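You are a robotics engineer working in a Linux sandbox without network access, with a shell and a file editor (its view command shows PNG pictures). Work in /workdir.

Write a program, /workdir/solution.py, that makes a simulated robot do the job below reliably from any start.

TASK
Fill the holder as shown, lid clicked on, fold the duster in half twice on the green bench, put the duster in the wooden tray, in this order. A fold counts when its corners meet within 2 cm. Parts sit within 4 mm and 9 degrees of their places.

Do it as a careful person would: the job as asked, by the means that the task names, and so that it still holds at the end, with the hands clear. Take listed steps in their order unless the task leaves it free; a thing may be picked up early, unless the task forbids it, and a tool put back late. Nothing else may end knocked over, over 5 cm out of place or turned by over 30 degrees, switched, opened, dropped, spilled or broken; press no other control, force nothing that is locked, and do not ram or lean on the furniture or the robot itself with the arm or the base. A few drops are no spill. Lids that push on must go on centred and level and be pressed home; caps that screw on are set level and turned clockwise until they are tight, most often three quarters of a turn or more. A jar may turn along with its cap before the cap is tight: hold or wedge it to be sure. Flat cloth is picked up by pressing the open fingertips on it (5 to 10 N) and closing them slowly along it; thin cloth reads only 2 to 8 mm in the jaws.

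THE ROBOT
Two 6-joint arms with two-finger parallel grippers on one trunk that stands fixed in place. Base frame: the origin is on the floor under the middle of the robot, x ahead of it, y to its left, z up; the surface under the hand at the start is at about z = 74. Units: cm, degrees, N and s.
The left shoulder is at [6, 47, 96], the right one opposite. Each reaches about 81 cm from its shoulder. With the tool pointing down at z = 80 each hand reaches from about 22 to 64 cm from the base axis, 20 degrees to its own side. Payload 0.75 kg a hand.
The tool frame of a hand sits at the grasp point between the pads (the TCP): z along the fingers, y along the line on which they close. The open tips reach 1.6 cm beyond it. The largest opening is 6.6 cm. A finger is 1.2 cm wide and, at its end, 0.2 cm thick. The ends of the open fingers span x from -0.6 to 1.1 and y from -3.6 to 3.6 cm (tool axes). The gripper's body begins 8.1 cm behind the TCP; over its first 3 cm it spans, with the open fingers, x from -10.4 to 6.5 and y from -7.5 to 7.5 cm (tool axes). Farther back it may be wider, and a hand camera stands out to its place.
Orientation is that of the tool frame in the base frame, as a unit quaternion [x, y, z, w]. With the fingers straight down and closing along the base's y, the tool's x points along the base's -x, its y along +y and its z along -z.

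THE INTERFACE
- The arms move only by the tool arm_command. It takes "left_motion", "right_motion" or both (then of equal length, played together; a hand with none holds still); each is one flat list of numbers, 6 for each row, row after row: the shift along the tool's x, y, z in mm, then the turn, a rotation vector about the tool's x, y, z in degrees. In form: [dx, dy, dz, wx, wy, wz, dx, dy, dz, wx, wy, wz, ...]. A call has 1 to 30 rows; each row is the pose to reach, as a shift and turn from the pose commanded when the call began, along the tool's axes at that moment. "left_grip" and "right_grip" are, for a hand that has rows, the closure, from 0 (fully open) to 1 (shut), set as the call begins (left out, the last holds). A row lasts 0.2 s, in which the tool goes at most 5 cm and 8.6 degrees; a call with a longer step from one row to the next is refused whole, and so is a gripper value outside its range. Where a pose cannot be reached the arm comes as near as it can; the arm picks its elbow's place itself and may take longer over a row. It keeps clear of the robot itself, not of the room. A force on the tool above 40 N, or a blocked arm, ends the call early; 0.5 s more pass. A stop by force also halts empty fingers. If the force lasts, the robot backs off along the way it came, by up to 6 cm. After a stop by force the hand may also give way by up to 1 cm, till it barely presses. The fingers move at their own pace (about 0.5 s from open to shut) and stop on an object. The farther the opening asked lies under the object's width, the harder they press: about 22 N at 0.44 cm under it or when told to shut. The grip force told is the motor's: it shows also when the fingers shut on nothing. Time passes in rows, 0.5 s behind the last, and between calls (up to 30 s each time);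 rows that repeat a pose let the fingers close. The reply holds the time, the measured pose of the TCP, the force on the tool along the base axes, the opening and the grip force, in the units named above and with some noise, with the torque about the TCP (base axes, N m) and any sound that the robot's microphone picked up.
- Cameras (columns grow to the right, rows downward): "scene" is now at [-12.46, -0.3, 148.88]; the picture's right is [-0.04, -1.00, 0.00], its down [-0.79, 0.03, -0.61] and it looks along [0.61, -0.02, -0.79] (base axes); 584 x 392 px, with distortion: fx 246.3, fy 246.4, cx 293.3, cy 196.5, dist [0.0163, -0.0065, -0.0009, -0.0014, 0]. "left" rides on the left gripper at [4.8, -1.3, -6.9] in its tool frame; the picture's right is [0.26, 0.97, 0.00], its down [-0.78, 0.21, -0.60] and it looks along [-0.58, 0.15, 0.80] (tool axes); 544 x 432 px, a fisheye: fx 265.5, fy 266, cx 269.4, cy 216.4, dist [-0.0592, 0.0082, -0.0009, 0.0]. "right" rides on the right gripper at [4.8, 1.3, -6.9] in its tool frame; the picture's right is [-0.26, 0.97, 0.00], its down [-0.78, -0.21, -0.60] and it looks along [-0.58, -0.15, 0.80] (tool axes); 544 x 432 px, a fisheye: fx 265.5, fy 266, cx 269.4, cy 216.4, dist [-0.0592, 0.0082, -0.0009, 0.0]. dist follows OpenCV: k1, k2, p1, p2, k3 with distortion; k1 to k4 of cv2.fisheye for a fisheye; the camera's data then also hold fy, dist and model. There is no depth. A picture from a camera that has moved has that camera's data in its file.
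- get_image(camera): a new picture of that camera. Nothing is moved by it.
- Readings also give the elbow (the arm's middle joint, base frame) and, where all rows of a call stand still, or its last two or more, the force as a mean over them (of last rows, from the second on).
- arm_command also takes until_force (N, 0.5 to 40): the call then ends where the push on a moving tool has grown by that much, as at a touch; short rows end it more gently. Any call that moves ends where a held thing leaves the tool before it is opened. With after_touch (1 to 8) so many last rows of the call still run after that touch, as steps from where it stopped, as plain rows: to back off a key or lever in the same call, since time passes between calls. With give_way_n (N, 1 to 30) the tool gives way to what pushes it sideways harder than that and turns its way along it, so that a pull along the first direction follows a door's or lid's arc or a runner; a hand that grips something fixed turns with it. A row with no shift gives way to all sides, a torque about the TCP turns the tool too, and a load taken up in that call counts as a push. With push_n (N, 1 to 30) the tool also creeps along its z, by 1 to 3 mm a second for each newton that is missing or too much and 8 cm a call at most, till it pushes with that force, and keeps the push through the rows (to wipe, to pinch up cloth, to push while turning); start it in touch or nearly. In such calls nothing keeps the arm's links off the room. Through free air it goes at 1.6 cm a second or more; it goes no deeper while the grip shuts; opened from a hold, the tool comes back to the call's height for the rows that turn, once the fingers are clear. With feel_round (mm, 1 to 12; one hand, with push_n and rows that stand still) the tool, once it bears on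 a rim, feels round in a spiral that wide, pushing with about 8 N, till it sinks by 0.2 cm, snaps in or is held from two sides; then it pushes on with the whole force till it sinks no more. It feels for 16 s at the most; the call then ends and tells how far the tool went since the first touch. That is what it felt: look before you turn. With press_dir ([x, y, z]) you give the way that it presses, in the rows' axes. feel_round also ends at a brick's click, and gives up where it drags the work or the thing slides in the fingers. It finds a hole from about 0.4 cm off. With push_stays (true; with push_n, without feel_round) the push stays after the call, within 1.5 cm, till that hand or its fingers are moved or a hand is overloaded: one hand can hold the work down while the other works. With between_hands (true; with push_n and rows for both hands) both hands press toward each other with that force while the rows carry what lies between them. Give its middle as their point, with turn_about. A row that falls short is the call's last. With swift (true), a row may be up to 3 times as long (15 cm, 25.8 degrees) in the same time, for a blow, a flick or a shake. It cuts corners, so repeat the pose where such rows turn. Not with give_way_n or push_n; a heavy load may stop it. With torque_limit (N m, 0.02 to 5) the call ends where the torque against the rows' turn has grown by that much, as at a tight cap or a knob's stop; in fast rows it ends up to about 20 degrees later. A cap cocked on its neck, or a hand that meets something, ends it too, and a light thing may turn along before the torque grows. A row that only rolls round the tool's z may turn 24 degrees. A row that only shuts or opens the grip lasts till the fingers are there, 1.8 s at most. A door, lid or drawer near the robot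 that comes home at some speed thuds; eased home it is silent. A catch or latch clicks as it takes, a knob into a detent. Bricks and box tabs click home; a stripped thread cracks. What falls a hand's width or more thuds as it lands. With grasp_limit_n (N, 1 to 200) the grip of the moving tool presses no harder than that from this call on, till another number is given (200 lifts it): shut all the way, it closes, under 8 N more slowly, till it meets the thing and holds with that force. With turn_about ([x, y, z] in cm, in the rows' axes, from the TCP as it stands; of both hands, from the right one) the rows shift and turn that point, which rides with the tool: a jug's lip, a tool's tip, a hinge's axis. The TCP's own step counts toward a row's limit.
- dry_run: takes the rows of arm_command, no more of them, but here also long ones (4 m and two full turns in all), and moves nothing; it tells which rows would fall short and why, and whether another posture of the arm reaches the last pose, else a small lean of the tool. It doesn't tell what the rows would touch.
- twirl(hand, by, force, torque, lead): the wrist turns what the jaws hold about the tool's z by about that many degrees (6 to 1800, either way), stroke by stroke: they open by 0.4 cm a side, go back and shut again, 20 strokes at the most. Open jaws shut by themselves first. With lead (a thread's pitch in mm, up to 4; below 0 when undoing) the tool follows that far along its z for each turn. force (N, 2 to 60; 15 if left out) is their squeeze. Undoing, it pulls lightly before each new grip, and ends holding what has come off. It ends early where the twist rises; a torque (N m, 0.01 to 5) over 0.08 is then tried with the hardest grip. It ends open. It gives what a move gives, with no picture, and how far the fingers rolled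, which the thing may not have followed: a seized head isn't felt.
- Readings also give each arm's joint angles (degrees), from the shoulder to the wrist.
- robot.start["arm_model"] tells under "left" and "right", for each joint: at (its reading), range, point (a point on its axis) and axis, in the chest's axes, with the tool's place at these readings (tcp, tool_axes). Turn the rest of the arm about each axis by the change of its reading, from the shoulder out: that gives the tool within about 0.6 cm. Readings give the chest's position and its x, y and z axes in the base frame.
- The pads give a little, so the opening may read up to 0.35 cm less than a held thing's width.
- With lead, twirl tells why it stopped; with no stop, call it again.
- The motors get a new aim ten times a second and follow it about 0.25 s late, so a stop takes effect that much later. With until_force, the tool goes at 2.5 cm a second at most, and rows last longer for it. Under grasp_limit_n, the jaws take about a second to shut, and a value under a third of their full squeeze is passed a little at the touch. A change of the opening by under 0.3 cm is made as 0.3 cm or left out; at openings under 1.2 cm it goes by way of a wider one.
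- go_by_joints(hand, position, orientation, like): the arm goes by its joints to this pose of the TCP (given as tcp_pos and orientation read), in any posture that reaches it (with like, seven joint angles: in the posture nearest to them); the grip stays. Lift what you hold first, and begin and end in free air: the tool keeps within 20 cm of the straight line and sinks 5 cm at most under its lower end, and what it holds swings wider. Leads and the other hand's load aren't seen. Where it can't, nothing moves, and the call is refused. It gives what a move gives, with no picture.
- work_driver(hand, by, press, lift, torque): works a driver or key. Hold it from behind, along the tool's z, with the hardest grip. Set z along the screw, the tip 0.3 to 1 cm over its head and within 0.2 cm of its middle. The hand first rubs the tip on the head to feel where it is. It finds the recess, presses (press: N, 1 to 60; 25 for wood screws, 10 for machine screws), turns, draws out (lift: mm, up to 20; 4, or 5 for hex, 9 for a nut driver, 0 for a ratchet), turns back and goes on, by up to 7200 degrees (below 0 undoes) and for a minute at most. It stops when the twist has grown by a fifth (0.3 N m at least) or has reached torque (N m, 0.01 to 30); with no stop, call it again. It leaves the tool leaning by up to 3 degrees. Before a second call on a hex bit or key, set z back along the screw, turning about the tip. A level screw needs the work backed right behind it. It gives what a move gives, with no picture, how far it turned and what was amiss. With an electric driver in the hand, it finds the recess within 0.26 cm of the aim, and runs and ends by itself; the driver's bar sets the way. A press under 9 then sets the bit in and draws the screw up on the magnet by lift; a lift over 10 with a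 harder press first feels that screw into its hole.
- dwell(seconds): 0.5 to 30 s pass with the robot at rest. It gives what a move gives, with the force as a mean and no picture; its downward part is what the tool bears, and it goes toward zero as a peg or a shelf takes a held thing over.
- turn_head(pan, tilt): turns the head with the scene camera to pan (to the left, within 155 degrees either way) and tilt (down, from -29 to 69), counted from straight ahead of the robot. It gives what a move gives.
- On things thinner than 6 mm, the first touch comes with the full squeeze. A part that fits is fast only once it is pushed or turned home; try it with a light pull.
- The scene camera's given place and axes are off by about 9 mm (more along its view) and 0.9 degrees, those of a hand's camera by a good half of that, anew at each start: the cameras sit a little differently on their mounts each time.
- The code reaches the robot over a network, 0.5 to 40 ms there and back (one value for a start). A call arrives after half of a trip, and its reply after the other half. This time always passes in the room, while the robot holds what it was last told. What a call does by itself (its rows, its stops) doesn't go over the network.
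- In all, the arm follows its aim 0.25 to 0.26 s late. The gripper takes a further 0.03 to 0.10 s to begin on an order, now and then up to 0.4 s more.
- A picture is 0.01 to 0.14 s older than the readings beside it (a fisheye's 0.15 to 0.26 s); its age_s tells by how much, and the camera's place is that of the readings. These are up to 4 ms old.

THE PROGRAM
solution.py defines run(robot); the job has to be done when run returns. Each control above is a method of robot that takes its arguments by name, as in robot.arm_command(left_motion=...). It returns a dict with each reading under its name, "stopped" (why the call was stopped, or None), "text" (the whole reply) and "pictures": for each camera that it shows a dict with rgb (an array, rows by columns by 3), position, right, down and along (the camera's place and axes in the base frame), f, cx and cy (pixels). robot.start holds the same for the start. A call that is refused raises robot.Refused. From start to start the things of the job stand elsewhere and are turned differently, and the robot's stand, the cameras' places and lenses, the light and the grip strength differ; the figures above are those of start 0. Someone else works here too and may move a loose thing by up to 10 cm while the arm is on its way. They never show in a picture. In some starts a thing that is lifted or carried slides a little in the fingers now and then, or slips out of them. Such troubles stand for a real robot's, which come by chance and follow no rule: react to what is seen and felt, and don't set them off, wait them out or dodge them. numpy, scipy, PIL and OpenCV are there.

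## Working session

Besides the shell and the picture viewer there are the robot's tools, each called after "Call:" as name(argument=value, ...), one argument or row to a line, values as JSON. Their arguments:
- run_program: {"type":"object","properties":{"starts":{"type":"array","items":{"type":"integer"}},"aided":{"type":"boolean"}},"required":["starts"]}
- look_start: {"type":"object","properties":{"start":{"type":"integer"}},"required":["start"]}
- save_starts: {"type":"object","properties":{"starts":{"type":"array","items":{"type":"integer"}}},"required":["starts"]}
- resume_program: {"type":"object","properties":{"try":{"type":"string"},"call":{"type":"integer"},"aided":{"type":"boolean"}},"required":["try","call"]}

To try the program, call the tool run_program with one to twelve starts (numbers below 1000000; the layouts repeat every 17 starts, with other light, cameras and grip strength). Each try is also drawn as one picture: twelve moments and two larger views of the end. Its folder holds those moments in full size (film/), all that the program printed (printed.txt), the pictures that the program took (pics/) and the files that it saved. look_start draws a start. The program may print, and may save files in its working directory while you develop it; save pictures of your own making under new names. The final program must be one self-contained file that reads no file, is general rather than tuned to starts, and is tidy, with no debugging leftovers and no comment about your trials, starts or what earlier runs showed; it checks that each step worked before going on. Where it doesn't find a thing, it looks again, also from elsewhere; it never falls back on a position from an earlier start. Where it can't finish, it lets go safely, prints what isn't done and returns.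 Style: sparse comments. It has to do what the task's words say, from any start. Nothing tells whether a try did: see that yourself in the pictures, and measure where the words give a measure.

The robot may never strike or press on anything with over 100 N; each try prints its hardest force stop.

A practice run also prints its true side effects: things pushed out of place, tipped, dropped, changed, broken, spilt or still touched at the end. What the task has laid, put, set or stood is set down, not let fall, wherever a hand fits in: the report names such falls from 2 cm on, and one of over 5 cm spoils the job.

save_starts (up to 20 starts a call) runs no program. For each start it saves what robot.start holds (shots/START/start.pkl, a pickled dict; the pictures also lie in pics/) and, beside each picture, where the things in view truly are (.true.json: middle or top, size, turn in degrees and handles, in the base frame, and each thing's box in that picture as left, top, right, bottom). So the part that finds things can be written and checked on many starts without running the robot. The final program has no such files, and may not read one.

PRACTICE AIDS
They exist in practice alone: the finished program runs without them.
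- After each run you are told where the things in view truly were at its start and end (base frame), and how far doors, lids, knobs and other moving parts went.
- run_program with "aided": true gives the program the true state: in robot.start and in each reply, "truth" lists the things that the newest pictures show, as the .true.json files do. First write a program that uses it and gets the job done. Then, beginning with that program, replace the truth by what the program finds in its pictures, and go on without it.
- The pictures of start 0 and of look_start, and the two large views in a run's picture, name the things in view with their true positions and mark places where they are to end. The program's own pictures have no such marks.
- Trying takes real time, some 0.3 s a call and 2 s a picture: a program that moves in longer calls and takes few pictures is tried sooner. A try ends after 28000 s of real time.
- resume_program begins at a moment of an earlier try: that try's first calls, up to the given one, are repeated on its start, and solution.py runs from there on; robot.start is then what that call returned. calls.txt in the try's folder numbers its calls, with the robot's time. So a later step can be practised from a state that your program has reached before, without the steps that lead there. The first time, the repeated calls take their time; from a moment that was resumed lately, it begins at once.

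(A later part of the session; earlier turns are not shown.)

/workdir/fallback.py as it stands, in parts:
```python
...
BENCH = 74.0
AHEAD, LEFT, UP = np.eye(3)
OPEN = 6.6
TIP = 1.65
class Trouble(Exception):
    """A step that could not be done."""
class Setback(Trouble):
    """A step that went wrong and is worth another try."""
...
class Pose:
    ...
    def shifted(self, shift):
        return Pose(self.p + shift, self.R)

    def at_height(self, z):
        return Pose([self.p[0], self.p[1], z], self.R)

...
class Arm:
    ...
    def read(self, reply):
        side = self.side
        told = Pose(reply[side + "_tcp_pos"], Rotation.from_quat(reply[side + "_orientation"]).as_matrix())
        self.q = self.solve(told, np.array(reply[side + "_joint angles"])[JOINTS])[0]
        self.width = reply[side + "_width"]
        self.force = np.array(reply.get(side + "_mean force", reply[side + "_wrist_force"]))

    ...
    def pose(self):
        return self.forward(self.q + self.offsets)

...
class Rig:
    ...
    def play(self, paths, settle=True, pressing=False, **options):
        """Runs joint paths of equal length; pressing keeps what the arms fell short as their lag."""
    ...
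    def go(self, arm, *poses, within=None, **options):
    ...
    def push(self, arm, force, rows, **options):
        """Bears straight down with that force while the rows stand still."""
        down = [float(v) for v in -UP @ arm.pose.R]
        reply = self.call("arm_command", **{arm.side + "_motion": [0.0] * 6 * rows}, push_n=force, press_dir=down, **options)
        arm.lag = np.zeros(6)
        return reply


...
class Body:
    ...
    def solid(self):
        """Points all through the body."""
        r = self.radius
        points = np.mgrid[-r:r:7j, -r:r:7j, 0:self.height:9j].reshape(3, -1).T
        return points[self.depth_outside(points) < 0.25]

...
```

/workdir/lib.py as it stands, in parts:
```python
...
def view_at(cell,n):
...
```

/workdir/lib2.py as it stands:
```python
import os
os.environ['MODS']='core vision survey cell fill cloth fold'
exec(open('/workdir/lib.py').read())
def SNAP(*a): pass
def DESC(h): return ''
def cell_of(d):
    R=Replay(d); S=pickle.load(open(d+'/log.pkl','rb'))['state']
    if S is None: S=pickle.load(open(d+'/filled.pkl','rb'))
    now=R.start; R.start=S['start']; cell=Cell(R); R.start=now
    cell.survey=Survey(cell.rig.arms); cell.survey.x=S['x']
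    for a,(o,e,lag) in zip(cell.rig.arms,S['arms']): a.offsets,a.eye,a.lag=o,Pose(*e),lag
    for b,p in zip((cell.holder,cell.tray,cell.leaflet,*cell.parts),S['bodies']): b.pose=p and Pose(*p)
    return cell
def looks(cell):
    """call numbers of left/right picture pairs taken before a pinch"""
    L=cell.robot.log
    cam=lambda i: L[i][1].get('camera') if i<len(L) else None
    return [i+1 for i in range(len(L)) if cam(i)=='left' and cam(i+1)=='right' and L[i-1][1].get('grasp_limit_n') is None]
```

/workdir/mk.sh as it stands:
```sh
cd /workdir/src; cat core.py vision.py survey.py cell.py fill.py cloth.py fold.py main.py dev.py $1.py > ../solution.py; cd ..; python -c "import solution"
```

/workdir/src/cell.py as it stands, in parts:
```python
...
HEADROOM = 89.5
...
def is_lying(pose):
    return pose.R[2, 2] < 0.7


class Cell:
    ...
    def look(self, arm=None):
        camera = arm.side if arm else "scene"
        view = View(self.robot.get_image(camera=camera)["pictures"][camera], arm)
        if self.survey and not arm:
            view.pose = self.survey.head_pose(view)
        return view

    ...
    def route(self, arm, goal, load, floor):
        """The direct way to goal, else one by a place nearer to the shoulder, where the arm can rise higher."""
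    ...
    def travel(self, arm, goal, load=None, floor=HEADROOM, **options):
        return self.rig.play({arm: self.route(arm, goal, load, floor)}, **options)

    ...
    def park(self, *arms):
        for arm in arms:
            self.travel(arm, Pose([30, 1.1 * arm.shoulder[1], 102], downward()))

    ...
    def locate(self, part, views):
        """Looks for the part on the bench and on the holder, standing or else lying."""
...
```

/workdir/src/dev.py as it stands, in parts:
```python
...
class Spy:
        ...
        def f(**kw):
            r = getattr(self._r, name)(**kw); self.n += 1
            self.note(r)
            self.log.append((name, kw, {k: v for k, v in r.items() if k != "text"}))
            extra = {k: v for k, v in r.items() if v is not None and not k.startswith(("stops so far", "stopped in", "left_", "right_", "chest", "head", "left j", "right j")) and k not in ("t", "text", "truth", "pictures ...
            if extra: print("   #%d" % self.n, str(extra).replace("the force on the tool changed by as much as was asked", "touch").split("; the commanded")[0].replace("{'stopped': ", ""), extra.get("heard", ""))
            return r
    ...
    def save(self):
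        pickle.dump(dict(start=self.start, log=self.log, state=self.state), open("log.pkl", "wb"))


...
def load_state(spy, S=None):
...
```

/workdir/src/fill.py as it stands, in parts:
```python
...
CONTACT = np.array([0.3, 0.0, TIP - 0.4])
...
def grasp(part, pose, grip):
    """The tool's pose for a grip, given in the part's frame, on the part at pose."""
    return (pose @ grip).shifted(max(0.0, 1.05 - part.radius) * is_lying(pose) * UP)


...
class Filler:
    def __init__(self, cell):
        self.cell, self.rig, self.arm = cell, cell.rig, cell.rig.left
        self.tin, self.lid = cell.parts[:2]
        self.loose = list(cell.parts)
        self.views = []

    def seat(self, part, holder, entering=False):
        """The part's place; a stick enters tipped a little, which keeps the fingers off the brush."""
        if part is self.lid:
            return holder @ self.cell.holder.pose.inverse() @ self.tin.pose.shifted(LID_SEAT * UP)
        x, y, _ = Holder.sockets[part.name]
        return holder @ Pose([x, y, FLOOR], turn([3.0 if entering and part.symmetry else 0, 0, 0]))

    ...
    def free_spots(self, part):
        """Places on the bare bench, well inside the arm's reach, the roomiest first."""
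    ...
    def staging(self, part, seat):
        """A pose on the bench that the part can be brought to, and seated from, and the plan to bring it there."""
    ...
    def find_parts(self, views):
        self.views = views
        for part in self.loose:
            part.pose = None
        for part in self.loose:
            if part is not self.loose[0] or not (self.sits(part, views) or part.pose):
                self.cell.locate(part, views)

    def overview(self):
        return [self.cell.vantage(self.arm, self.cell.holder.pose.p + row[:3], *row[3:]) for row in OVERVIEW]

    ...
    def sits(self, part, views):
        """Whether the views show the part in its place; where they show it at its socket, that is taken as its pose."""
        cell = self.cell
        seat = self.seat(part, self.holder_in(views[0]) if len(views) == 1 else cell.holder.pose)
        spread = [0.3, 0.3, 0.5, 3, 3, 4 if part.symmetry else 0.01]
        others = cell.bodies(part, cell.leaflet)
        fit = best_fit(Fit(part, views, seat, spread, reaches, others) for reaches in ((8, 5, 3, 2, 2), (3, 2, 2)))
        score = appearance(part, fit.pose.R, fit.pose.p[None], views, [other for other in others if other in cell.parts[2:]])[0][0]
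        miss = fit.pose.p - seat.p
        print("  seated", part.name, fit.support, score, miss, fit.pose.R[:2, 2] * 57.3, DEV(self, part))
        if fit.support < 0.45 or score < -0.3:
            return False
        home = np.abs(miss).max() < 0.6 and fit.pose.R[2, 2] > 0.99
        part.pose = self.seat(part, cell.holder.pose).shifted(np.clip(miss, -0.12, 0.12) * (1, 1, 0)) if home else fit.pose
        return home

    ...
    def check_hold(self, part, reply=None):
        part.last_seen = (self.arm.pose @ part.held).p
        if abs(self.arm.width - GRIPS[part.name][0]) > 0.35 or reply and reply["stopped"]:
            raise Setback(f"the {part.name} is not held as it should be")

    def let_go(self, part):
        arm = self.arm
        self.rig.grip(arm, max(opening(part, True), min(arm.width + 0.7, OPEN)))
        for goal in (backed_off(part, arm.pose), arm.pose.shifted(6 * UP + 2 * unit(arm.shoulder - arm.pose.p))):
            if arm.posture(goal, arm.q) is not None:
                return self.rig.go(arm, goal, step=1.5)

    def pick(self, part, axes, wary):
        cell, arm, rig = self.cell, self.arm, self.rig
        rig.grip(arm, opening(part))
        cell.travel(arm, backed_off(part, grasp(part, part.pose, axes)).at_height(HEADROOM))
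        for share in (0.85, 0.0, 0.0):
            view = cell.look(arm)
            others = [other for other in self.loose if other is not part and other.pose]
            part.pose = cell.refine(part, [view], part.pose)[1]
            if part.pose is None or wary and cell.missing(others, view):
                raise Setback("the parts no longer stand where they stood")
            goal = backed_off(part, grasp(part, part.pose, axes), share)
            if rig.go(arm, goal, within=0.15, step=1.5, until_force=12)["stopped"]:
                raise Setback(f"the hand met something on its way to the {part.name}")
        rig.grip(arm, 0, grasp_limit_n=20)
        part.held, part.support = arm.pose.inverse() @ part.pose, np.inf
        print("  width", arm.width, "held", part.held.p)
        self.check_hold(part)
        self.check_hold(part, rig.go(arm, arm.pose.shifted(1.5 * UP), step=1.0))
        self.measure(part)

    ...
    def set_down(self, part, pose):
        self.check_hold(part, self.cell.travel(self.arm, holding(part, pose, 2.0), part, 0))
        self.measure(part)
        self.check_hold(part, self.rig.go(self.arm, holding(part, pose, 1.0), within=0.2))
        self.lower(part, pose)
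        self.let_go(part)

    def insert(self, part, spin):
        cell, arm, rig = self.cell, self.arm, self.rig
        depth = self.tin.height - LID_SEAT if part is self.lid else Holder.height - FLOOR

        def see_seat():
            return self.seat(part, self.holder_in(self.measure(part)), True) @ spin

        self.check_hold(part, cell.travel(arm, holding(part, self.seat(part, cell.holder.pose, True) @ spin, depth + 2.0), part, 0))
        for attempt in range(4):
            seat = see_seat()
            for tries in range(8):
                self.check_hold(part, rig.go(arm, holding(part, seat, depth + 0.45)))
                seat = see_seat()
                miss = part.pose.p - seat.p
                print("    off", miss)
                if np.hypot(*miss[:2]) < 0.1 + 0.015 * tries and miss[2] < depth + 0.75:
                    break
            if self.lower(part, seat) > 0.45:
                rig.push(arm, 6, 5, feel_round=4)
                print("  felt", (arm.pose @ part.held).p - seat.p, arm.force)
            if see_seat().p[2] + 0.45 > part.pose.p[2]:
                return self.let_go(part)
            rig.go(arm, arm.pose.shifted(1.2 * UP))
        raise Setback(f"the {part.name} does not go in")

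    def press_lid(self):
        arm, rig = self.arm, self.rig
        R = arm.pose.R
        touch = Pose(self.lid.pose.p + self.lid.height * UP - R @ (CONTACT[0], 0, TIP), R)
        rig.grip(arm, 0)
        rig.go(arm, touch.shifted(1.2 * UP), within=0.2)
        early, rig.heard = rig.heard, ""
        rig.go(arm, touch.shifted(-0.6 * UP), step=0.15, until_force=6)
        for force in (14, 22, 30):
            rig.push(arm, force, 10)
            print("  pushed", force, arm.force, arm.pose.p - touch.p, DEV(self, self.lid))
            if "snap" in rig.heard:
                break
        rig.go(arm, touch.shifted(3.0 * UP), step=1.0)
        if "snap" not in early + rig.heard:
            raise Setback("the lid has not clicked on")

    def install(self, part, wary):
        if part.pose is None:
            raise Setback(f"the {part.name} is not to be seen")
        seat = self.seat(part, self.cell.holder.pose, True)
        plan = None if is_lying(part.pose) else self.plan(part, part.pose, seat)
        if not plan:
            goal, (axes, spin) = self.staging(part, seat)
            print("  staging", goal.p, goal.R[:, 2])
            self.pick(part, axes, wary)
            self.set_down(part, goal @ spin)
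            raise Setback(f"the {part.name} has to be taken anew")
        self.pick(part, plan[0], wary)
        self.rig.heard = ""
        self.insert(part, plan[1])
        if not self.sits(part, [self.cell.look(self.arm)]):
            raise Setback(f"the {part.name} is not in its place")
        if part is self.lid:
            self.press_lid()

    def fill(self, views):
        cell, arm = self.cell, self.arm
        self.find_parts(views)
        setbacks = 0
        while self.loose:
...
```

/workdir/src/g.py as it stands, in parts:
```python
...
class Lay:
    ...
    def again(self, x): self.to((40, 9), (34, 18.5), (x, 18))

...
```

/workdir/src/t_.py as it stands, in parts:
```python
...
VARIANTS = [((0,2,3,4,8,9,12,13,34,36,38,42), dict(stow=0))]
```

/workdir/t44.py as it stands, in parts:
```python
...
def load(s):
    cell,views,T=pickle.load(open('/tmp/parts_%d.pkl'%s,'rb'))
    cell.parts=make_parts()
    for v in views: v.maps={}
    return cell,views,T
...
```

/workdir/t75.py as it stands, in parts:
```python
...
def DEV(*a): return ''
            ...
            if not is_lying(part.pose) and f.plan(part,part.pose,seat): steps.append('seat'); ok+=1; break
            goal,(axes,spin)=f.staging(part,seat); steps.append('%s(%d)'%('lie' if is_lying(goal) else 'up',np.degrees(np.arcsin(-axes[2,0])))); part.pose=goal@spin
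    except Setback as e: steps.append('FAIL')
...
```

```bash
cd /workdir; cat > t77.py <<'E'
import sys,time,re
exec(open('/workdir/lib2.py').read())
import builtins
for d in sys.argv[1:]:
    cell=cell_of(d); L=cell.robot.log; f=Filler(cell)
    idx=[i+1 for i in range(len(L)) if L[i][0]=='get_image' and L[i][1]['camera']=='left']
    out=[]
    print=lambda *a,**k: out.append('%s %.2f/%.2f'%(a[1][:6],a[2],a[3]))
    first=[view_at(cell,n) for n in idx[:7]]
    for p in cell.parts:
        for q in cell.parts: q.pose=None
        if p is f.lid: f.tin.pose=f.seat(f.tin,cell.holder.pose)
        f.sits(p,first[:4])
    if '34' in d or '35' in d:
        vs=[view_at(cell,n) for n in idx if n>197][:4]
        for p in cell.parts[:4]: p.pose=f.seat(p,cell.holder.pose)
        for p in cell.parts[4:]: p.pose=None; f.sits(p,vs)
    builtins.print(d[-7:],' '.join(out))
E
python t77.py runs/055_start3[45678] runs/055_start4[124]
```

```text
start34 tin 0.38/-1.17 lid 0.24/0.34 bottle 0.32/-1.35 brush 0.16/-0.87 dark s 0.15/-0.33 pale s 0.47/-0.80 dark s 0.14/-0.30 pale s 0.25/-1.27
start35 tin 0.37/-1.12 lid 0.22/0.34 bottle 0.33/-1.30 brush 0.17/-0.72 dark s 0.14/-0.28 pale s 0.29/-1.38 dark s 0.97/0.41 pale s 0.31/-1.32
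start36 tin 0.35/-1.10 lid 0.18/0.35 bottle 0.27/-1.30 brush 0.16/-0.72 dark s 0.19/-0.19 pale s 0.34/-1.20
start37 tin 0.34/-1.17 lid 0.19/0.30 bottle 0.27/-1.35 brush 0.11/-0.70 dark s 0.11/-0.30 pale s 0.22/-1.22
start38 tin 0.35/-1.19 lid 0.19/0.19 bottle 0.29/-1.34 brush 0.21/-0.74 dark s 0.23/-0.14 pale s 0.27/-1.00
start41 tin 0.24/-1.17 lid 0.16/0.27 bottle 0.35/-1.36 brush 0.17/-0.76 dark s 0.22/-0.33 pale s 0.32/-1.33
start42 tin 0.30/-1.21 lid 0.18/0.22 bottle 0.26/-1.34 brush 0.13/-0.68 dark s 0.19/-0.18 pale s 0.19/-1.16
start44 tin 0.37/-1.15 lid 0.25/0.24 bottle 0.36/-1.33 brush 0.22/-0.67 dark s 0.16/-0.37 pale s 0.23/-0.82
```

```bash
cd /workdir; python - <<'E'
p='src/fill.py'; s=open(p).read()
def rep(a,b):
    global s
    assert s.count(a)>=1,a
    s=s.replace(a,b)
rep("if fit.support < 0.45 or score < -0.3","if fit.support < 0.55 or score < -0.3")
rep('''        self.views = []
''','''        self.views, self.placed, self.carrying = [], None, False
''')
rep("if part is not self.loose[0] or not (self.sits(part, views) or part.pose):\n                self.cell.locate(part, views)",
"""if part is self.loose[0] and self.sits(part, views):
                self.placed = part
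            if part.pose is None:
                self.cell.locate(part, views)""")
rep("        self.views = views\n","        self.views, self.placed = views, None\n")
rep('''        arm = self.arm
        self.rig.grip(arm, max(opening''','''        arm, self.carrying = self.arm, False
        self.rig.grip(arm, max(opening''')
rep("def pick(self, part, axes, wary)","def pick(self, part, grip, wary)")
rep("grasp(part, part.pose, axes)","grasp(part, part.pose, grip)")
rep('''        self.check_hold(part)
        self.check_hold(part, rig.go(arm, arm.pose.shifted(1.5 * UP), step=1.0))''','''        self.check_hold(part)
        self.carrying, rig.heard = True, ""
        self.check_hold(part, rig.go(arm, arm.pose.shifted(1.5 * UP), step=1.0))''')
rep('''    def insert(self, part, spin):''','''    def free_hand(self, part):
        """Sets down what the hand still holds, on the bare bench if there is a way to it, and draws back."""
        arm = self.arm
        if self.carrying and arm.width > 0.5:
            held = arm.pose @ part.held
            for spot in self.free_spots(part):
                with suppress(Setback):
                    return self.set_down(part, held.shifted(spot - held.p + (held.p[2] - held(part.solid())[:, 2].min()) * UP))
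            with suppress(NoWay):
                self.rig.go(arm, arm.pose.at_height(BENCH + TIP), step=0.5, until_force=6)
        self.let_go(part)

    def insert(self, part, spin):''')
a=s.index("    def press_lid"); 
s=s[:a]+'''    def press_lid(self):
        """Presses on the lid's middle with the shut fingers till it clicks."""
        arm, rig = self.arm, self.rig
        grip = (self.plan(self.lid, self.lid.pose, self.lid.pose) or [None])[0] if arm.pose.p[2] > HEADROOM else None
        R = grip.R if grip else arm.pose.R
        touch = Pose(self.lid.pose.p + self.lid.height * UP - R @ (CONTACT[0], 0, TIP), R)
        if grip:
            self.cell.travel(arm, touch.shifted(3.0 * UP))
        rig.grip(arm, 0)
        rig.go(arm, touch.shifted(1.2 * UP), within=0.2)
        rig.go(arm, touch.shifted(-0.6 * UP), step=0.15, until_force=6)
        for force in (14, 22, 30):
            rig.push(arm, force, 10)
            print("  pushed", force, arm.force, arm.pose.p - touch.p, DEV(self, self.lid))
            if "snap" in rig.heard:
                break
        rig.go(arm, touch.shifted(3.0 * UP), step=1.0)
        if "snap" not in rig.heard:
            raise Setback("the lid has not clicked on")

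    def bring(self, part, wary):
        if part.pose is None:
            raise Setback(f"the {part.name} is not to be seen")
        seat = self.seat(part, self.cell.holder.pose, True)
        plan = None if is_lying(part.pose) else self.plan(part, part.pose, seat)
        if not plan:
            goal, (grip, spin) = self.staging(part, seat)
            print("  staging", goal.p, goal.R[:, 2])
            self.pick(part, grip, wary)
            self.set_down(part, goal @ spin)
            raise Setback(f"the {part.name} has to be taken anew")
        self.pick(part, plan[0], wary)
        self.insert(part, plan[1])
        if not self.sits(part, [self.cell.look(self.arm)]):
            raise Setback(f"the {part.name} is not in its place")

    def install(self, part):
        for setbacks in range(9):
            print(part.name, "#", self.cell.robot.n)
            try:
                # A lid that lies on the tin but won't click is laid on anew at every other try.
                if self.placed is not part or part is self.lid and setbacks and not setbacks % 2:
                    self.bring(part, not setbacks)
                return self.press_lid() if part is self.lid else None
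            except Setback as setback:
                print("  SETBACK", setback, "#", self.cell.robot.n, self.arm.width)
                self.free_hand(part)
                if setbacks == 8:
                    raise
                self.rig.grip(self.arm, OPEN)
                part.pose = None
                self.find_parts(self.overview())

    def strays(self, views):
        """The parts that have left their sockets again."""
        for part in self.cell.parts[1:]:
            seat = part.pose
            if not self.sits(part, views):
                self.cell.locate(part, views)
                if part.pose and (is_lying(part.pose) or part.pose.p[2] < BENCH + 0.5):
                    yield part
                else:
                    part.pose = seat

    def fill(self, views):
        for _ in range(2):
            self.find_parts(views)
            while self.loose:
                self.install(self.loose[0])
                self.loose.pop(0)
            views = self.overview()
            self.loose = list(self.strays(views))
            if not self.loose:
                return
        raise Trouble(f"the {self.loose[0].name} does not stay in its place")
'''
open(p,'w').write(s)
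E
sed -i 's/goal,(axes,spin)=f.staging/goal,(g,spin)=f.staging; axes=g.R#/; ' t75.py; python - <<'E'
s=open('/workdir/t75.py').read()
s=s.replace("goal,(g,spin)=f.staging; axes=g.R#(part,seat);","goal,(g,spin)=f.staging(part,seat); axes=g.R;")
open('/workdir/t75.py','w').write(s)
E
(timeout 560 python t75.py runs/055_start34 "dark stick" 24 > o1.txt &  timeout 560 python t75.py runs/055_start35 "brush" 24 > o2.txt; wait); paste o1.txt o2.txt | column -t -s$'\t'
```

```text
bash: column: command not found
```

```bash
cd /workdir; paste o1.txt o2.txt | tr -d "'"
```

```text
[-9. -8.] 15 [lie(-90), up(45), seat] 3.0s	[-28.   8.] 329 [up(45), seat] 3.0s
[-28.   8.] 329 [up(45), seat] 0.4s	[-23.  10.] 195 [up(-59), seat] 2.8s
[-10.   6.] 196 [up(52), seat] 0.5s	[-19.  -3.] 10 [up(-59), seat] 2.7s
[ -2. -15.] 263 [lie(90), up(45), seat] 4.0s	[-24.   4.] 233 [up(-38), seat] 3.2s
[-23.  10.] 195 [lie(90), up(45), seat] 3.3s	[-13.  11.] 336 [lie(90), up(-45), seat] 5.9s
[-19.  -3.] 10 [up(-52), seat] 0.5s	[-17.   1.] 116 [up(-38), seat] 2.8s
[-24.   4.] 233 [up(-59), seat] 0.5s	[-10.  -6.] 141 [lie(-90), up(-45), seat] 6.2s
[-10.  -4.] 359 [lie(-90), up(45), seat] 2.7s	[-25.   9.] 283 [up(-38), seat] 2.2s
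[-7. -4.] 49 [lie(90), up(45), seat] 2.5s	[-21.  10.] 21 [up(45), seat] 2.0s
[-6. -0.] 112 [up(-38), seat] 0.5s	[-18. -11.] 162 [up(-38), seat] 2.3s
[-13.  11.] 336 [lie(90), up(45), seat] 3.0s	[-16. -10.] 33 [up(-52), seat] 2.2s
[-17.   1.] 116 [up(45), seat] 0.4s	[-11.  -7.] 242 [up(45), seat] 2.2s
[-10.  -6.] 141 [lie(-90), up(45), seat] 2.7s	[-22.  12.] 131 [up(52), seat] 2.7s
[-25.   9.] 283 [up(45), seat] 0.4s	[-25.   3.] 334 [up(52), seat] 2.1s
[-21.  10.] 21 [up(45), seat] 0.4s	[-15.  13.] 180 [up(45), seat] 2.2s
[-18. -11.] 162 [up(-52), seat] 0.4s	[-15.   3.] 358 [up(-59), seat] 2.0s
[-16. -10.] 33 [up(-59), seat] 0.5s	[-13.  -0.] 283 [up(59), seat] 2.2s
[-11.  -7.] 242 [up(-38), seat] 0.4s	[-16.   6.] 256 [up(-38), seat] 3.0s
[-22.  12.] 131 [up(-59), seat] 0.5s	[-24.  13.] 320 [up(45), seat] 2.0s
[-25.   3.] 334 [up(45), seat] 0.3s	[-12.  -3.] 335 [lie(90), up(-45), seat] 4.8s
[-15.  13.] 180 [lie(-90), up(45), seat] 2.4s	[-27.   6.] 221 [up(-45), seat] 2.5s
[-15.   3.] 358 [lie(90), up(45), seat] 2.7s	[-27.   6.] 6 [up(45), seat] 2.3s
[-13.  -0.] 283 [up(-38), seat] 0.3s	[-26.   9.] 24 [up(-38), seat] 2.3s
[-16.   6.] 256 [up(-38), seat] 0.3s	[-18.  -3.] 348 [lie(90), up(-45), seat] 5.7s
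24 24 [54.69 31.38 74.  ]	24 24 [60.12 25.79 74.  ]
```

```bash
cd /workdir; python - <<'E'
p='src/fill.py'; s=open(p).read()
s=s.replace("R = grip.R if grip else arm.pose.R","R = self.lid.pose.R @ grip.R if grip else arm.pose.R")
open(p,'w').write(s)
E
cat > src/t_drop.py <<'E'


def run(robot):
    import glob
    spy = Spy(robot); t0 = time.time()
    try:
        key = lambda s: np.r_[s["left_tcp_pos"], s["right_tcp_pos"], s["pictures"]["scene"]["position"], s["pictures"]["scene"]["f"]]
        all = {int(f.split('/')[-1][:-4]): pickle.load(open(f, "rb")) for f in glob.glob("/workdir/cal/*.pkl")}
        n = min(all, key=lambda n: np.abs(key(all[n]["start"]) - key(robot.start)).sum())
        S = all[n]; S["bodies"][3:] = [None] * 6
        cell = load_state(spy, S); rig = cell.rig
        for arm in rig.arms: arm.lag = np.zeros(6)
        cell.park(*rig.arms)
        f = Filler(cell); todo = dict(VARIANTS[n]); P = {p.name: p for p in cell.parts}
        f.loose = [P[k] for k in todo] + [p for p in cell.parts if p.name not in todo]
        plain = cell.travel
        def travel(arm, goal, load=None, floor=HEADROOM, **o):
            if load is None or todo.get(load.name) is None: return plain(arm, goal, load, floor, **o)
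            path = cell.route(arm, goal, load, floor); k = max(1, int(todo[load.name] * (len(path) - 1))); todo[load.name] = None
            rig.play({arm: path[:k]}, settle=False)
            print("  DROP at", arm.pose @ load.held @ Pose() and (arm.pose @ load.held).p)
            rig.play({arm: path[k:k + 4]}, left_grip=max(0, 1 - (arm.width + 0.8) / OPEN))
            return rig.grip(arm, 0)
        cell.travel = travel
        f.find_parts(f.overview())
        for name in list(todo):
            f.install(f.loose[0]); f.loose.pop(0)
        f.overview()
    except Trouble as e:
        print("TROUBLE", e)
    finally:
        print('time', time.time() - t0)
        spy.save()
E
cat > md.sh <<'E'
cd /workdir; (cat src/t_drop.py; echo "VARIANTS = $1") > src/t_.py; sh mk.sh t_
E
sh md.sh "{0:[('dark stick',.3)],2:[('pale stick',.6)],3:[('brush',.3)],4:[('bottle',.4)],8:[('brush',.7)],9:[('bottle',.2),('dark stick',.9)],12:[('tin',.5),('lid',.5)],13:[('pale stick',.1)]}"
```

```text
(no output)
```

Call:
run_program(
  starts=[0,2,3,4,8,9,12,13],
  aided=true,
)

```text
start 0: the program ran to its end; ended at 312 s after 158 calls; force stops 0; side effects: none; picture: runs/126_start0/film.png
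truly, at the start (base frame, cm): polish tin middle [42.6, 28.0, 76.1], turned -127.0 degrees; lemon oil bottle middle [49.0, 45.1, 78.7], turned 162.0 degrees; round wax brush middle [49.6, 22.2, 79.6], turned -173.0 degrees; pale filler stick middle [43.6, 42.2, 77.1], turned 76.0 degrees; dark filler stick middle [29.1, 27.3, 77.1], turned -91.0 degrees; red lid middle [39.0, 18.1, 74.6], turned 103.0 degrees; duster middle [49.1, -3.8, 74.0], its own corners [[31.6, 14.1, 74.1], [31.5, -20.2, 74.1], [65.7, -21.0, 74.1], [65.8, 13.4, 74.1]], 100% lying open; green bench top [65.0, -3.0, 74.0], turned -90.0 degrees; wooden tray top [45.5, -36.4, 74.5], turned -105.0 degrees; wooden tray middle [45.5, -36.4, 75.5], turned -105.0 degrees; leaflet middle [80.7, 25.6, 87.3], turned -107.0 degrees
truly, at the end (base frame, cm): polish tin middle [42.6, 28.0, 76.1], turned -127.0 degrees; lemon oil bottle middle [49.0, 45.1, 78.7], turned 162.0 degrees; round wax brush middle [49.6, 22.2, 79.6], turned -173.0 degrees; pale filler stick middle [43.6, 42.2, 77.1], turned 76.0 degrees; dark filler stick middle [57.2, 21.6, 78.1], turned 0.0 degrees; red lid middle [39.0, 18.1, 74.6], turned 103.0 degrees; duster middle [49.1, -3.8, 74.0], its own corners [[31.6, 14.1, 74.1], [31.5, -20.2, 74.1], [65.7, -21.0, 74.1], [65.8, 13.4, 74.1]], 100% lying open; green bench top [65.0, -3.0, 74.0], turned -90.0 degrees; wooden tray top [45.5, -36.4, 74.5], turned -105.0 degrees; wooden tray middle [45.5, -36.4, 75.5], turned -105.0 degrees; leaflet middle [80.7, 25.6, 87.3], turned -107.0 degrees

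start 2: the program ran to its end; ended at 218 s after 113 calls; force stops 0; side effects: none; picture: runs/126_start2/film.png
truly, at the start (base frame, cm): polish tin middle [53.2, 21.0, 76.1], turned 99.0 degrees; lemon oil bottle middle [38.3, 22.6, 78.7], turned 89.0 degrees; round wax brush middle [40.6, 45.1, 79.6], turned -74.0 degrees; pale filler stick middle [47.9, 21.5, 77.1], turned 169.0 degrees; dark filler stick middle [48.9, 38.5, 77.1], turned 12.0 degrees; red lid middle [37.9, 31.0, 74.6], turned 60.0 degrees; duster middle [56.7, -9.5, 74.0], its own corners [[38.9, 8.1, 74.1], [39.5, -26.3, 74.1], [73.6, -26.3, 74.1], [73.1, 8.0, 74.1]], 100% lying open; green bench top [70.0, -8.0, 74.0], turned -90.0 degrees; wooden tray top [47.2, -46.2, 74.5], turned -80.0 degrees
truly, at the end (base frame, cm): polish tin middle [53.2, 21.0, 76.1], turned 99.0 degrees; lemon oil bottle middle [38.3, 22.6, 78.7], turned 89.0 degrees; round wax brush middle [40.6, 45.1, 79.6], turned -74.0 degrees; pale filler stick middle [57.9, 16.7, 78.1], turned 1.0 degrees; dark filler stick middle [48.9, 38.5, 77.1], turned 12.0 degrees; red lid middle [37.9, 31.0, 74.6], turned 60.0 degrees; duster middle [56.7, -9.5, 74.0], its own corners [[38.9, 8.1, 74.1], [39.5, -26.3, 74.1], [73.6, -26.3, 74.1], [73.1, 8.0, 74.1]], 100% lying open; green bench top [70.0, -8.0, 74.0], turned -90.0 degrees; wooden tray top [47.2, -46.2, 74.5], turned -80.0 degrees; wooden tray middle [47.2, -46.2, 75.5], turned -80.0 degrees; leaflet middle [85.9, 28.8, 87.3], turned -77.0 degrees

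start 3: the program ran to its end; ended at 360 s after 147 calls; force stops 0; side effects: none; picture: runs/126_start3/film.png
truly, at the start (base frame, cm): polish tin middle [36.4, 29.0, 76.1], turned -5.0 degrees; lemon oil bottle middle [26.7, 48.6, 78.7], turned 24.0 degrees; round wax brush middle [24.7, 40.5, 79.6], turned -137.0 degrees; pale filler stick middle [30.2, 33.5, 77.1], turned -83.0 degrees; dark filler stick middle [39.6, 57.8, 77.1], turned -53.0 degrees; red lid middle [27.3, 26.4, 74.6], turned 106.0 degrees; duster middle [39.9, 1.3, 74.0], its own corners [[20.8, 17.4, 74.1], [24.1, -16.8, 74.1], [58.1, -14.1, 74.1], [54.8, 20.0, 74.1]], 100% lying open; green bench top [60.0, 2.0, 74.0], turned -90.0 degrees; wooden tray middle [47.4, -35.8, 75.5], turned -75.0 degrees
truly, at the end (base frame, cm): polish tin middle [36.4, 29.0, 76.1], turned -5.0 degrees; lemon oil bottle middle [26.7, 48.6, 78.7], turned 24.0 degrees; round wax brush middle [52.2, 60.7, 75.4], turned 152.0 degrees; pale filler stick middle [30.2, 33.5, 77.1], turned -83.0 degrees; dark filler stick middle [39.6, 57.8, 77.1], turned -53.0 degrees; red lid middle [27.3, 26.4, 74.6], turned 106.0 degrees; duster middle [39.9, 1.3, 74.0], its own corners [[20.8, 17.4, 74.1], [24.1, -16.8, 74.1], [58.1, -14.1, 74.1], [54.8, 20.0, 74.1]], 100% lying open; green bench top [60.0, 2.0, 74.0], turned -90.0 degrees; wooden tray top [47.4, -35.8, 74.5], turned -75.0 degrees; wooden tray middle [47.4, -35.8, 75.5], turned -75.0 degrees
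TROUBLE the brush is not to be seen

start 4: the program ran to its end; ended at 302 s after 147 calls; force stops 0; side effects: none; picture: runs/126_start4/film.png
truly, at the start (base frame, cm): polish tin middle [45.1, 20.2, 76.1], turned 174.0 degrees; lemon oil bottle middle [28.2, 36.7, 78.7], turned 114.0 degrees; round wax brush middle [55.0, 48.4, 79.6], turned 48.0 degrees; pale filler stick middle [42.3, 38.7, 77.1], turned -110.0 degrees; dark filler stick middle [47.3, 27.7, 77.1], turned 65.0 degrees; red lid middle [36.2, 23.6, 74.6], turned 104.0 degrees; duster middle [43.7, -6.0, 74.0], its own corners [[26.7, 12.4, 74.1], [25.7, -22.0, 74.1], [59.9, -23.5, 74.1], [60.7, 10.7, 74.1]], 100% lying open; green bench top [65.0, -3.0, 74.0], turned -90.0 degrees; wooden tray top [55.1, -39.1, 74.5], turned -94.0 degrees
truly, at the end (base frame, cm): polish tin middle [45.1, 20.2, 76.1], turned 174.0 degrees; lemon oil bottle middle [55.1, 31.8, 79.7], turned -84.0 degrees; round wax brush middle [55.0, 48.4, 79.6], turned 48.0 degrees; pale filler stick middle [42.3, 38.7, 77.1], turned -110.0 degrees; dark filler stick middle [47.3, 27.7, 77.1], turned 65.0 degrees; red lid middle [36.2, 23.6, 74.6], turned 104.0 degrees; duster middle [43.7, -6.0, 74.0], its own corners [[26.7, 12.4, 74.1], [25.7, -22.0, 74.1], [59.9, -23.5, 74.1], [60.7, 10.7, 74.1]], 100% lying open; green bench top [65.0, -3.0, 74.0], turned -90.0 degrees; wooden tray top [55.1, -39.1, 74.5], turned -94.0 degrees; wooden tray middle [55.1, -39.1, 75.5], turned -94.0 degrees; leaflet middle [82.2, 36.4, 87.3], turned -107.0 degrees

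start 8: the program ran to its end; ended at 282 s after 138 calls; force stops 0; side effects: none; picture: runs/126_start8/film.png
truly, at the start (base frame, cm): polish tin middle [40.7, 20.7, 76.1], turned -104.0 degrees; lemon oil bottle middle [41.3, 39.5, 78.7], turned -97.0 degrees; round wax brush middle [49.6, 29.5, 79.6], turned 103.0 degrees; pale filler stick middle [37.8, 32.3, 77.1], turned 117.0 degrees; dark filler stick middle [56.9, 46.0, 77.1], turned -82.0 degrees; red lid middle [29.5, 40.2, 74.6], turned 76.0 degrees; duster middle [47.6, -4.9, 74.0], its own corners [[30.5, 13.4, 74.1], [29.7, -20.9, 74.1], [63.8, -22.4, 74.1], [64.6, 11.8, 74.1]], 100% lying open; green bench top [65.0, -3.0, 74.0], turned -90.0 degrees; wooden tray top [55.9, -43.3, 74.5], turned -63.0 degrees
truly, at the end (base frame, cm): polish tin middle [40.7, 20.7, 76.1], turned -104.0 degrees; lemon oil bottle middle [41.3, 39.5, 78.7], turned -97.0 degrees; round wax brush middle [55.1, 26.4, 80.6], turned 13.0 degrees; pale filler stick middle [37.8, 32.3, 77.1], turned 117.0 degrees; dark filler stick middle [56.9, 46.0, 77.1], turned -82.0 degrees; red lid middle [29.5, 40.2, 74.6], turned 76.0 degrees; duster middle [47.6, -4.9, 74.0], its own corners [[30.5, 13.4, 74.1], [29.7, -20.9, 74.1], [63.8, -22.4, 74.1], [64.6, 11.8, 74.1]], 100% lying open; green bench top [65.0, -3.0, 74.0], turned -90.0 degrees; wooden tray top [55.9, -43.3, 74.5], turned -63.0 degrees; wooden tray middle [55.9, -43.3, 75.5], turned -63.0 degrees; leaflet middle [81.4, 31.8, 87.3], turned -111.0 degrees

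start 9: the program ran to its end; ended at 508 s after 245 calls; force stops 0; side effects: none; picture: runs/126_start9/film.png
truly, at the start (base frame, cm): polish tin middle [40.1, 29.4, 76.1], turned 36.0 degrees; lemon oil bottle middle [41.5, 17.8, 78.7], turned 180.0 degrees; round wax brush middle [41.0, 39.8, 79.6], turned -85.0 degrees; pale filler stick middle [32.5, 30.5, 77.1], turned -55.0 degrees; dark filler stick middle [47.7, 43.1, 77.1], turned 42.0 degrees; red lid middle [41.7, 47.8, 74.6], turned 80.0 degrees; duster middle [44.3, -3.4, 74.0], its own corners [[25.5, 13.2, 74.1], [28.0, -21.1, 74.1], [62.2, -19.3, 74.1], [59.7, 15.0, 74.1]], 100% lying open; green bench top [65.0, -3.0, 74.0], turned -90.0 degrees; wooden tray top [55.9, -44.2, 74.5], turned -75.0 degrees
truly, at the end (base frame, cm): polish tin middle [40.1, 29.4, 76.1], turned 36.0 degrees; lemon oil bottle middle [55.1, 31.8, 79.7], turned -135.0 degrees; round wax brush middle [41.0, 39.8, 79.6], turned -85.0 degrees; pale filler stick middle [32.5, 30.5, 77.1], turned -55.0 degrees; dark filler stick middle [56.9, 23.3, 77.2], turned -113.0 degrees; red lid middle [41.7, 47.8, 74.6], turned 80.0 degrees; duster middle [44.3, -3.4, 74.0], its own corners [[25.5, 13.2, 74.1], [28.0, -21.1, 74.1], [62.2, -19.3, 74.1], [59.7, 15.0, 74.1]], 100% lying open; green bench top [65.0, -3.0, 74.0], turned -90.0 degrees; wooden tray top [55.9, -44.2, 74.5], turned -75.0 degrees; leaflet middle [91.5, 30.8, 87.3], turned -98.0 degrees; wooden tray middle [55.9, -44.2, 75.5], turned -75.0 degrees
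TROUBLE the dark stick is not held as it should be

start 12: the program ran to its end; ended at 374 s after 151 calls; force stops 0; side effects: none; picture: runs/126_start12/film.png
truly, at the start (base frame, cm): polish tin middle [27.4, 36.7, 76.1], turned -134.0 degrees; lemon oil bottle middle [26.7, 26.8, 78.7], turned 75.0 degrees; round wax brush middle [38.6, 44.1, 79.6], turned 120.0 degrees; pale filler stick middle [32.4, 51.0, 77.1], turned -79.0 degrees; dark filler stick middle [37.2, 35.7, 77.1], turned 15.0 degrees; red lid middle [31.7, 19.6, 74.6], turned 16.0 degrees; duster middle [40.2, -0.9, 74.0], its own corners [[23.2, 17.5, 74.1], [22.2, -16.9, 74.1], [56.4, -18.5, 74.1], [57.2, 15.8, 74.1]], 100% lying open; green bench top [60.0, -3.0, 74.0], turned -90.0 degrees; wooden tray top [51.3, -44.4, 74.5], turned -96.0 degrees
truly, at the end (base frame, cm): polish tin middle [52.8, 54.4, 76.6], turned -36.0 degrees; lemon oil bottle middle [26.7, 26.8, 78.7], turned 75.0 degrees; round wax brush middle [38.6, 44.1, 79.6], turned 120.0 degrees; pale filler stick middle [32.4, 51.0, 77.1], turned -79.0 degrees; dark filler stick middle [40.2, 36.6, 74.8], turned -164.0 degrees; red lid middle [31.7, 19.6, 74.6], turned 16.0 degrees; duster middle [40.2, -0.9, 74.0], its own corners [[23.2, 17.5, 74.1], [22.2, -16.9, 74.1], [56.4, -18.5, 74.1], [57.2, 15.8, 74.1]], 100% lying open; green bench top [60.0, -3.0, 74.0], turned -90.0 degrees; wooden tray top [51.3, -44.4, 74.5], turned -96.0 degrees; wooden tray middle [51.3, -44.4, 75.5], turned -96.0 degrees; leaflet middle [82.4, 25.8, 87.3], turned -81.0 degrees
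TROUBLE the tin is not to be seen

start 13: the program ran to its end; ended at 293 s after 150 calls; force stops 0; side effects: none; picture: runs/126_start13/film.png
truly, at the start (base frame, cm): polish tin middle [45.0, 33.1, 76.1], turned -153.0 degrees; lemon oil bottle middle [44.9, 61.3, 78.7], turned 135.0 degrees; round wax brush middle [48.6, 40.9, 79.6], turned -35.0 degrees; pale filler stick middle [49.1, 54.9, 77.1], turned -142.0 degrees; dark filler stick middle [36.3, 27.8, 77.1], turned -67.0 degrees; red lid middle [33.7, 49.2, 74.6], turned 39.0 degrees; duster middle [43.5, 4.9, 74.0], its own corners [[26.9, 23.7, 74.1], [25.1, -10.6, 74.1], [59.2, -13.1, 74.1], [61.0, 21.2, 74.1]], 100% lying open; green bench top [65.0, 7.0, 74.0], turned -90.0 degrees; wooden tray top [48.6, -33.5, 74.5], turned -78.0 degrees; wooden tray middle [48.6, -33.5, 75.5], turned -78.0 degrees
truly, at the end (base frame, cm): polish tin middle [45.0, 33.1, 76.1], turned -153.0 degrees; lemon oil bottle middle [44.9, 61.3, 78.7], turned 135.0 degrees; round wax brush middle [48.6, 40.9, 79.6], turned -35.0 degrees; pale filler stick middle [53.0, 31.6, 78.1], turned -90.0 degrees; dark filler stick middle [36.3, 27.8, 77.1], turned -67.0 degrees; red lid middle [33.7, 49.2, 74.6], turned 39.0 degrees; duster middle [43.5, 4.9, 74.0], its own corners [[26.9, 23.7, 74.1], [25.1, -10.6, 74.1], [59.2, -13.1, 74.1], [61.0, 21.2, 74.1]], 100% lying open; green bench top [65.0, 7.0, 74.0], turned -90.0 degrees; wooden tray top [48.6, -33.5, 74.5], turned -78.0 degrees; wooden tray middle [48.6, -33.5, 75.5], turned -78.0 degrees
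```

```bash
cd /workdir; ls; wc -l src/*.py; cat src/main.py
```

```text
anchor.py
ba.py
cal
camlib.py
colstat.py
crops.py
dbg.sh
errfit.py
fallback.py
fin.py
fric.py
grip.py
kin.py
last.sh
lb.sh
lc.sh
ld.py
lg.sh
lib.py
lib2.py
ma.sh
mb.sh
md.sh
mf.sh
mk.sh
mont.py
mv.sh
mx.sh
o1.txt
o2.txt
pics
pk.py
prof.py
runs
s2.sh
shots
show.py
solution.py
src
start0
states
states_old
sum.sh
t1.py
t10.py
t11.py
t12.py
t13.py
t14.py
t15.py
t16.py
t17.py
t18.py
t19.py
t2.py
t20.py
t21.py
t22.py
t23.py
t24.py
t25.py
t26.py
t27.py
t28.py
t29.py
t3.py
t30.py
t31.py
t32.py
t33.py
t34.py
t35.py
t36.py
t37.py
t38.py
t39.py
t4.py
t40.py
t41.py
t42.py
t43.py
t44.py
t45.py
t46.py
t47.py
t48.py
t5.py
t50.py
t51.py
t52.py
t53.py
t54.py
t55.py
t56.py
t57.py
t58.py
t59.py
t6.py
t60.py
t61.py
t62.py
t63.py
t64.py
t65.py
t66.py
t67.py
t68.py
t69.py
t7.py
t70.py
t71.py
t72.py
t73.py
t74.py
t75.py
t76.py
t77.py
t8.py
t9.py
tab.py
tri.py
   236 src/cell.py
    99 src/cloth.py
    90 src/cloth_118.py
    53 src/cloth_old.py
   298 src/core.py
    92 src/dev.py
    25 src/e1.py
    16 src/e10.py
    33 src/e11.py
    29 src/e12.py
    51 src/e13.py
    55 src/e14.py
    21 src/e14_.py
    68 src/e15.py
    34 src/e15_.py
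    75 src/e16.py
    13 src/e16_.py
     5 src/e17.py
    43 src/e18.py
    45 src/e19.py
    23 src/e2.py
    16 src/e20.py
    29 src/e21.py
    16 src/e22.py
     5 src/e23.py
     5 src/e24.py
    31 src/e25.py
    24 src/e26.py
     4 src/e27.py
     3 src/e28.py
    13 src/e29.py
    24 src/e3.py
    14 src/e30.py
    24 src/e4.py
    43 src/e5.py
    39 src/e6.py
     9 src/e7.py
     7 src/e8.py
    16 src/e9.py
   322 src/fill.py
   288 src/fill_119.py
   462 src/fold.py
   314 src/fold_049.py
   319 src/fold_067.py
   408 src/fold_083.py
   422 src/fold_092.py
   412 src/fold_103.py
   430 src/fold_118.py
   451 src/fold_121.py
   223 src/fold_old.py
   238 src/g.py
    41 src/main.py
   101 src/survey.py
    34 src/t_.py
    20 src/t_all.py
    50 src/t_b1.py
    42 src/t_b2.py
    78 src/t_c.py
    21 src/t_cal.py
    40 src/t_cloth1.py
    33 src/t_drop.py
    24 src/t_fast.py
    16 src/t_fill.py
    17 src/t_fold.py
    17 src/t_hand.py
    24 src/t_model.py
    22 src/t_mot.py
    62 src/tow_t.py
     7 src/v1.py
     7 src/v2.py
     5 src/v3.py
   524 src/vision.py
    12 src/x.py
     4 src/x1.py
    15 src/x10.py
    10 src/x11.py
    23 src/x2.py
    28 src/x3.py
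    33 src/x4.py
     3 src/x5.py
     3 src/x6.py
    22 src/x7.py
    27 src/x8.py
    16 src/x9.py
    11 src/x_.py
    21 src/y1.py
    43 src/y2.py
  7471 total


# ---------------------------------------------------------------- the job

# Where a hand looks from: x, y and z from the landmark, yaw and lean.
RIGHT_AT_TRAY = [(-4, 0, 26, 0, -10), (-4, 10, 22, -40, 0), (-4, -10, 22, 40, 0), (0, 4, 20, -90, 0), (-16, 0, 16, 0, 15), (-4, 18, 16, -80, 20)]
RIGHT_AT_HOLDER = [(-8, -24, 16, 80, 25), (-16, -20, 18, 50, 25)]
LEFT_AT_HOLDER = OVERVIEW + [(-2, -4, 17, 80, 0), (-4, 4, 17, -60, 0)]
LEFT_AT_TRAY = [(-8, 30, 18, -80, 25)]


def prepare(cell):
    rig = cell.rig
    cell.take_stock()
    cell.calibrate(rig.right, (cell.tray, RIGHT_AT_TRAY), (cell.holder, RIGHT_AT_HOLDER))
    cell.park(rig.right)
    return cell.calibrate(rig.left, (cell.holder, LEFT_AT_HOLDER), (cell.tray, LEFT_AT_TRAY))[:len(LEFT_AT_HOLDER)]


def work(cell, steps):
    """Does the job and strikes each step off the list."""
    Filler(cell).fill(prepare(cell))
    steps.pop(0)
    cell.park(cell.rig.left)
    folder = Folder(cell)
    folder.fold_twice()
    steps.pop(0)
    folder.stow()
    steps.pop(0)


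def run(robot):
    cell = Cell(robot)
    steps = ["filling the holder", "folding the duster", "putting the duster in the tray"]
    try:
        work(cell, steps)
    except Trouble as trouble:
        print(f"Not done: {', '.join(steps)} ({trouble}).")
        with suppress(Trouble):
            cell.rig.grip(cell.rig.arms, OPEN)
            cell.park(*cell.rig.arms)
```

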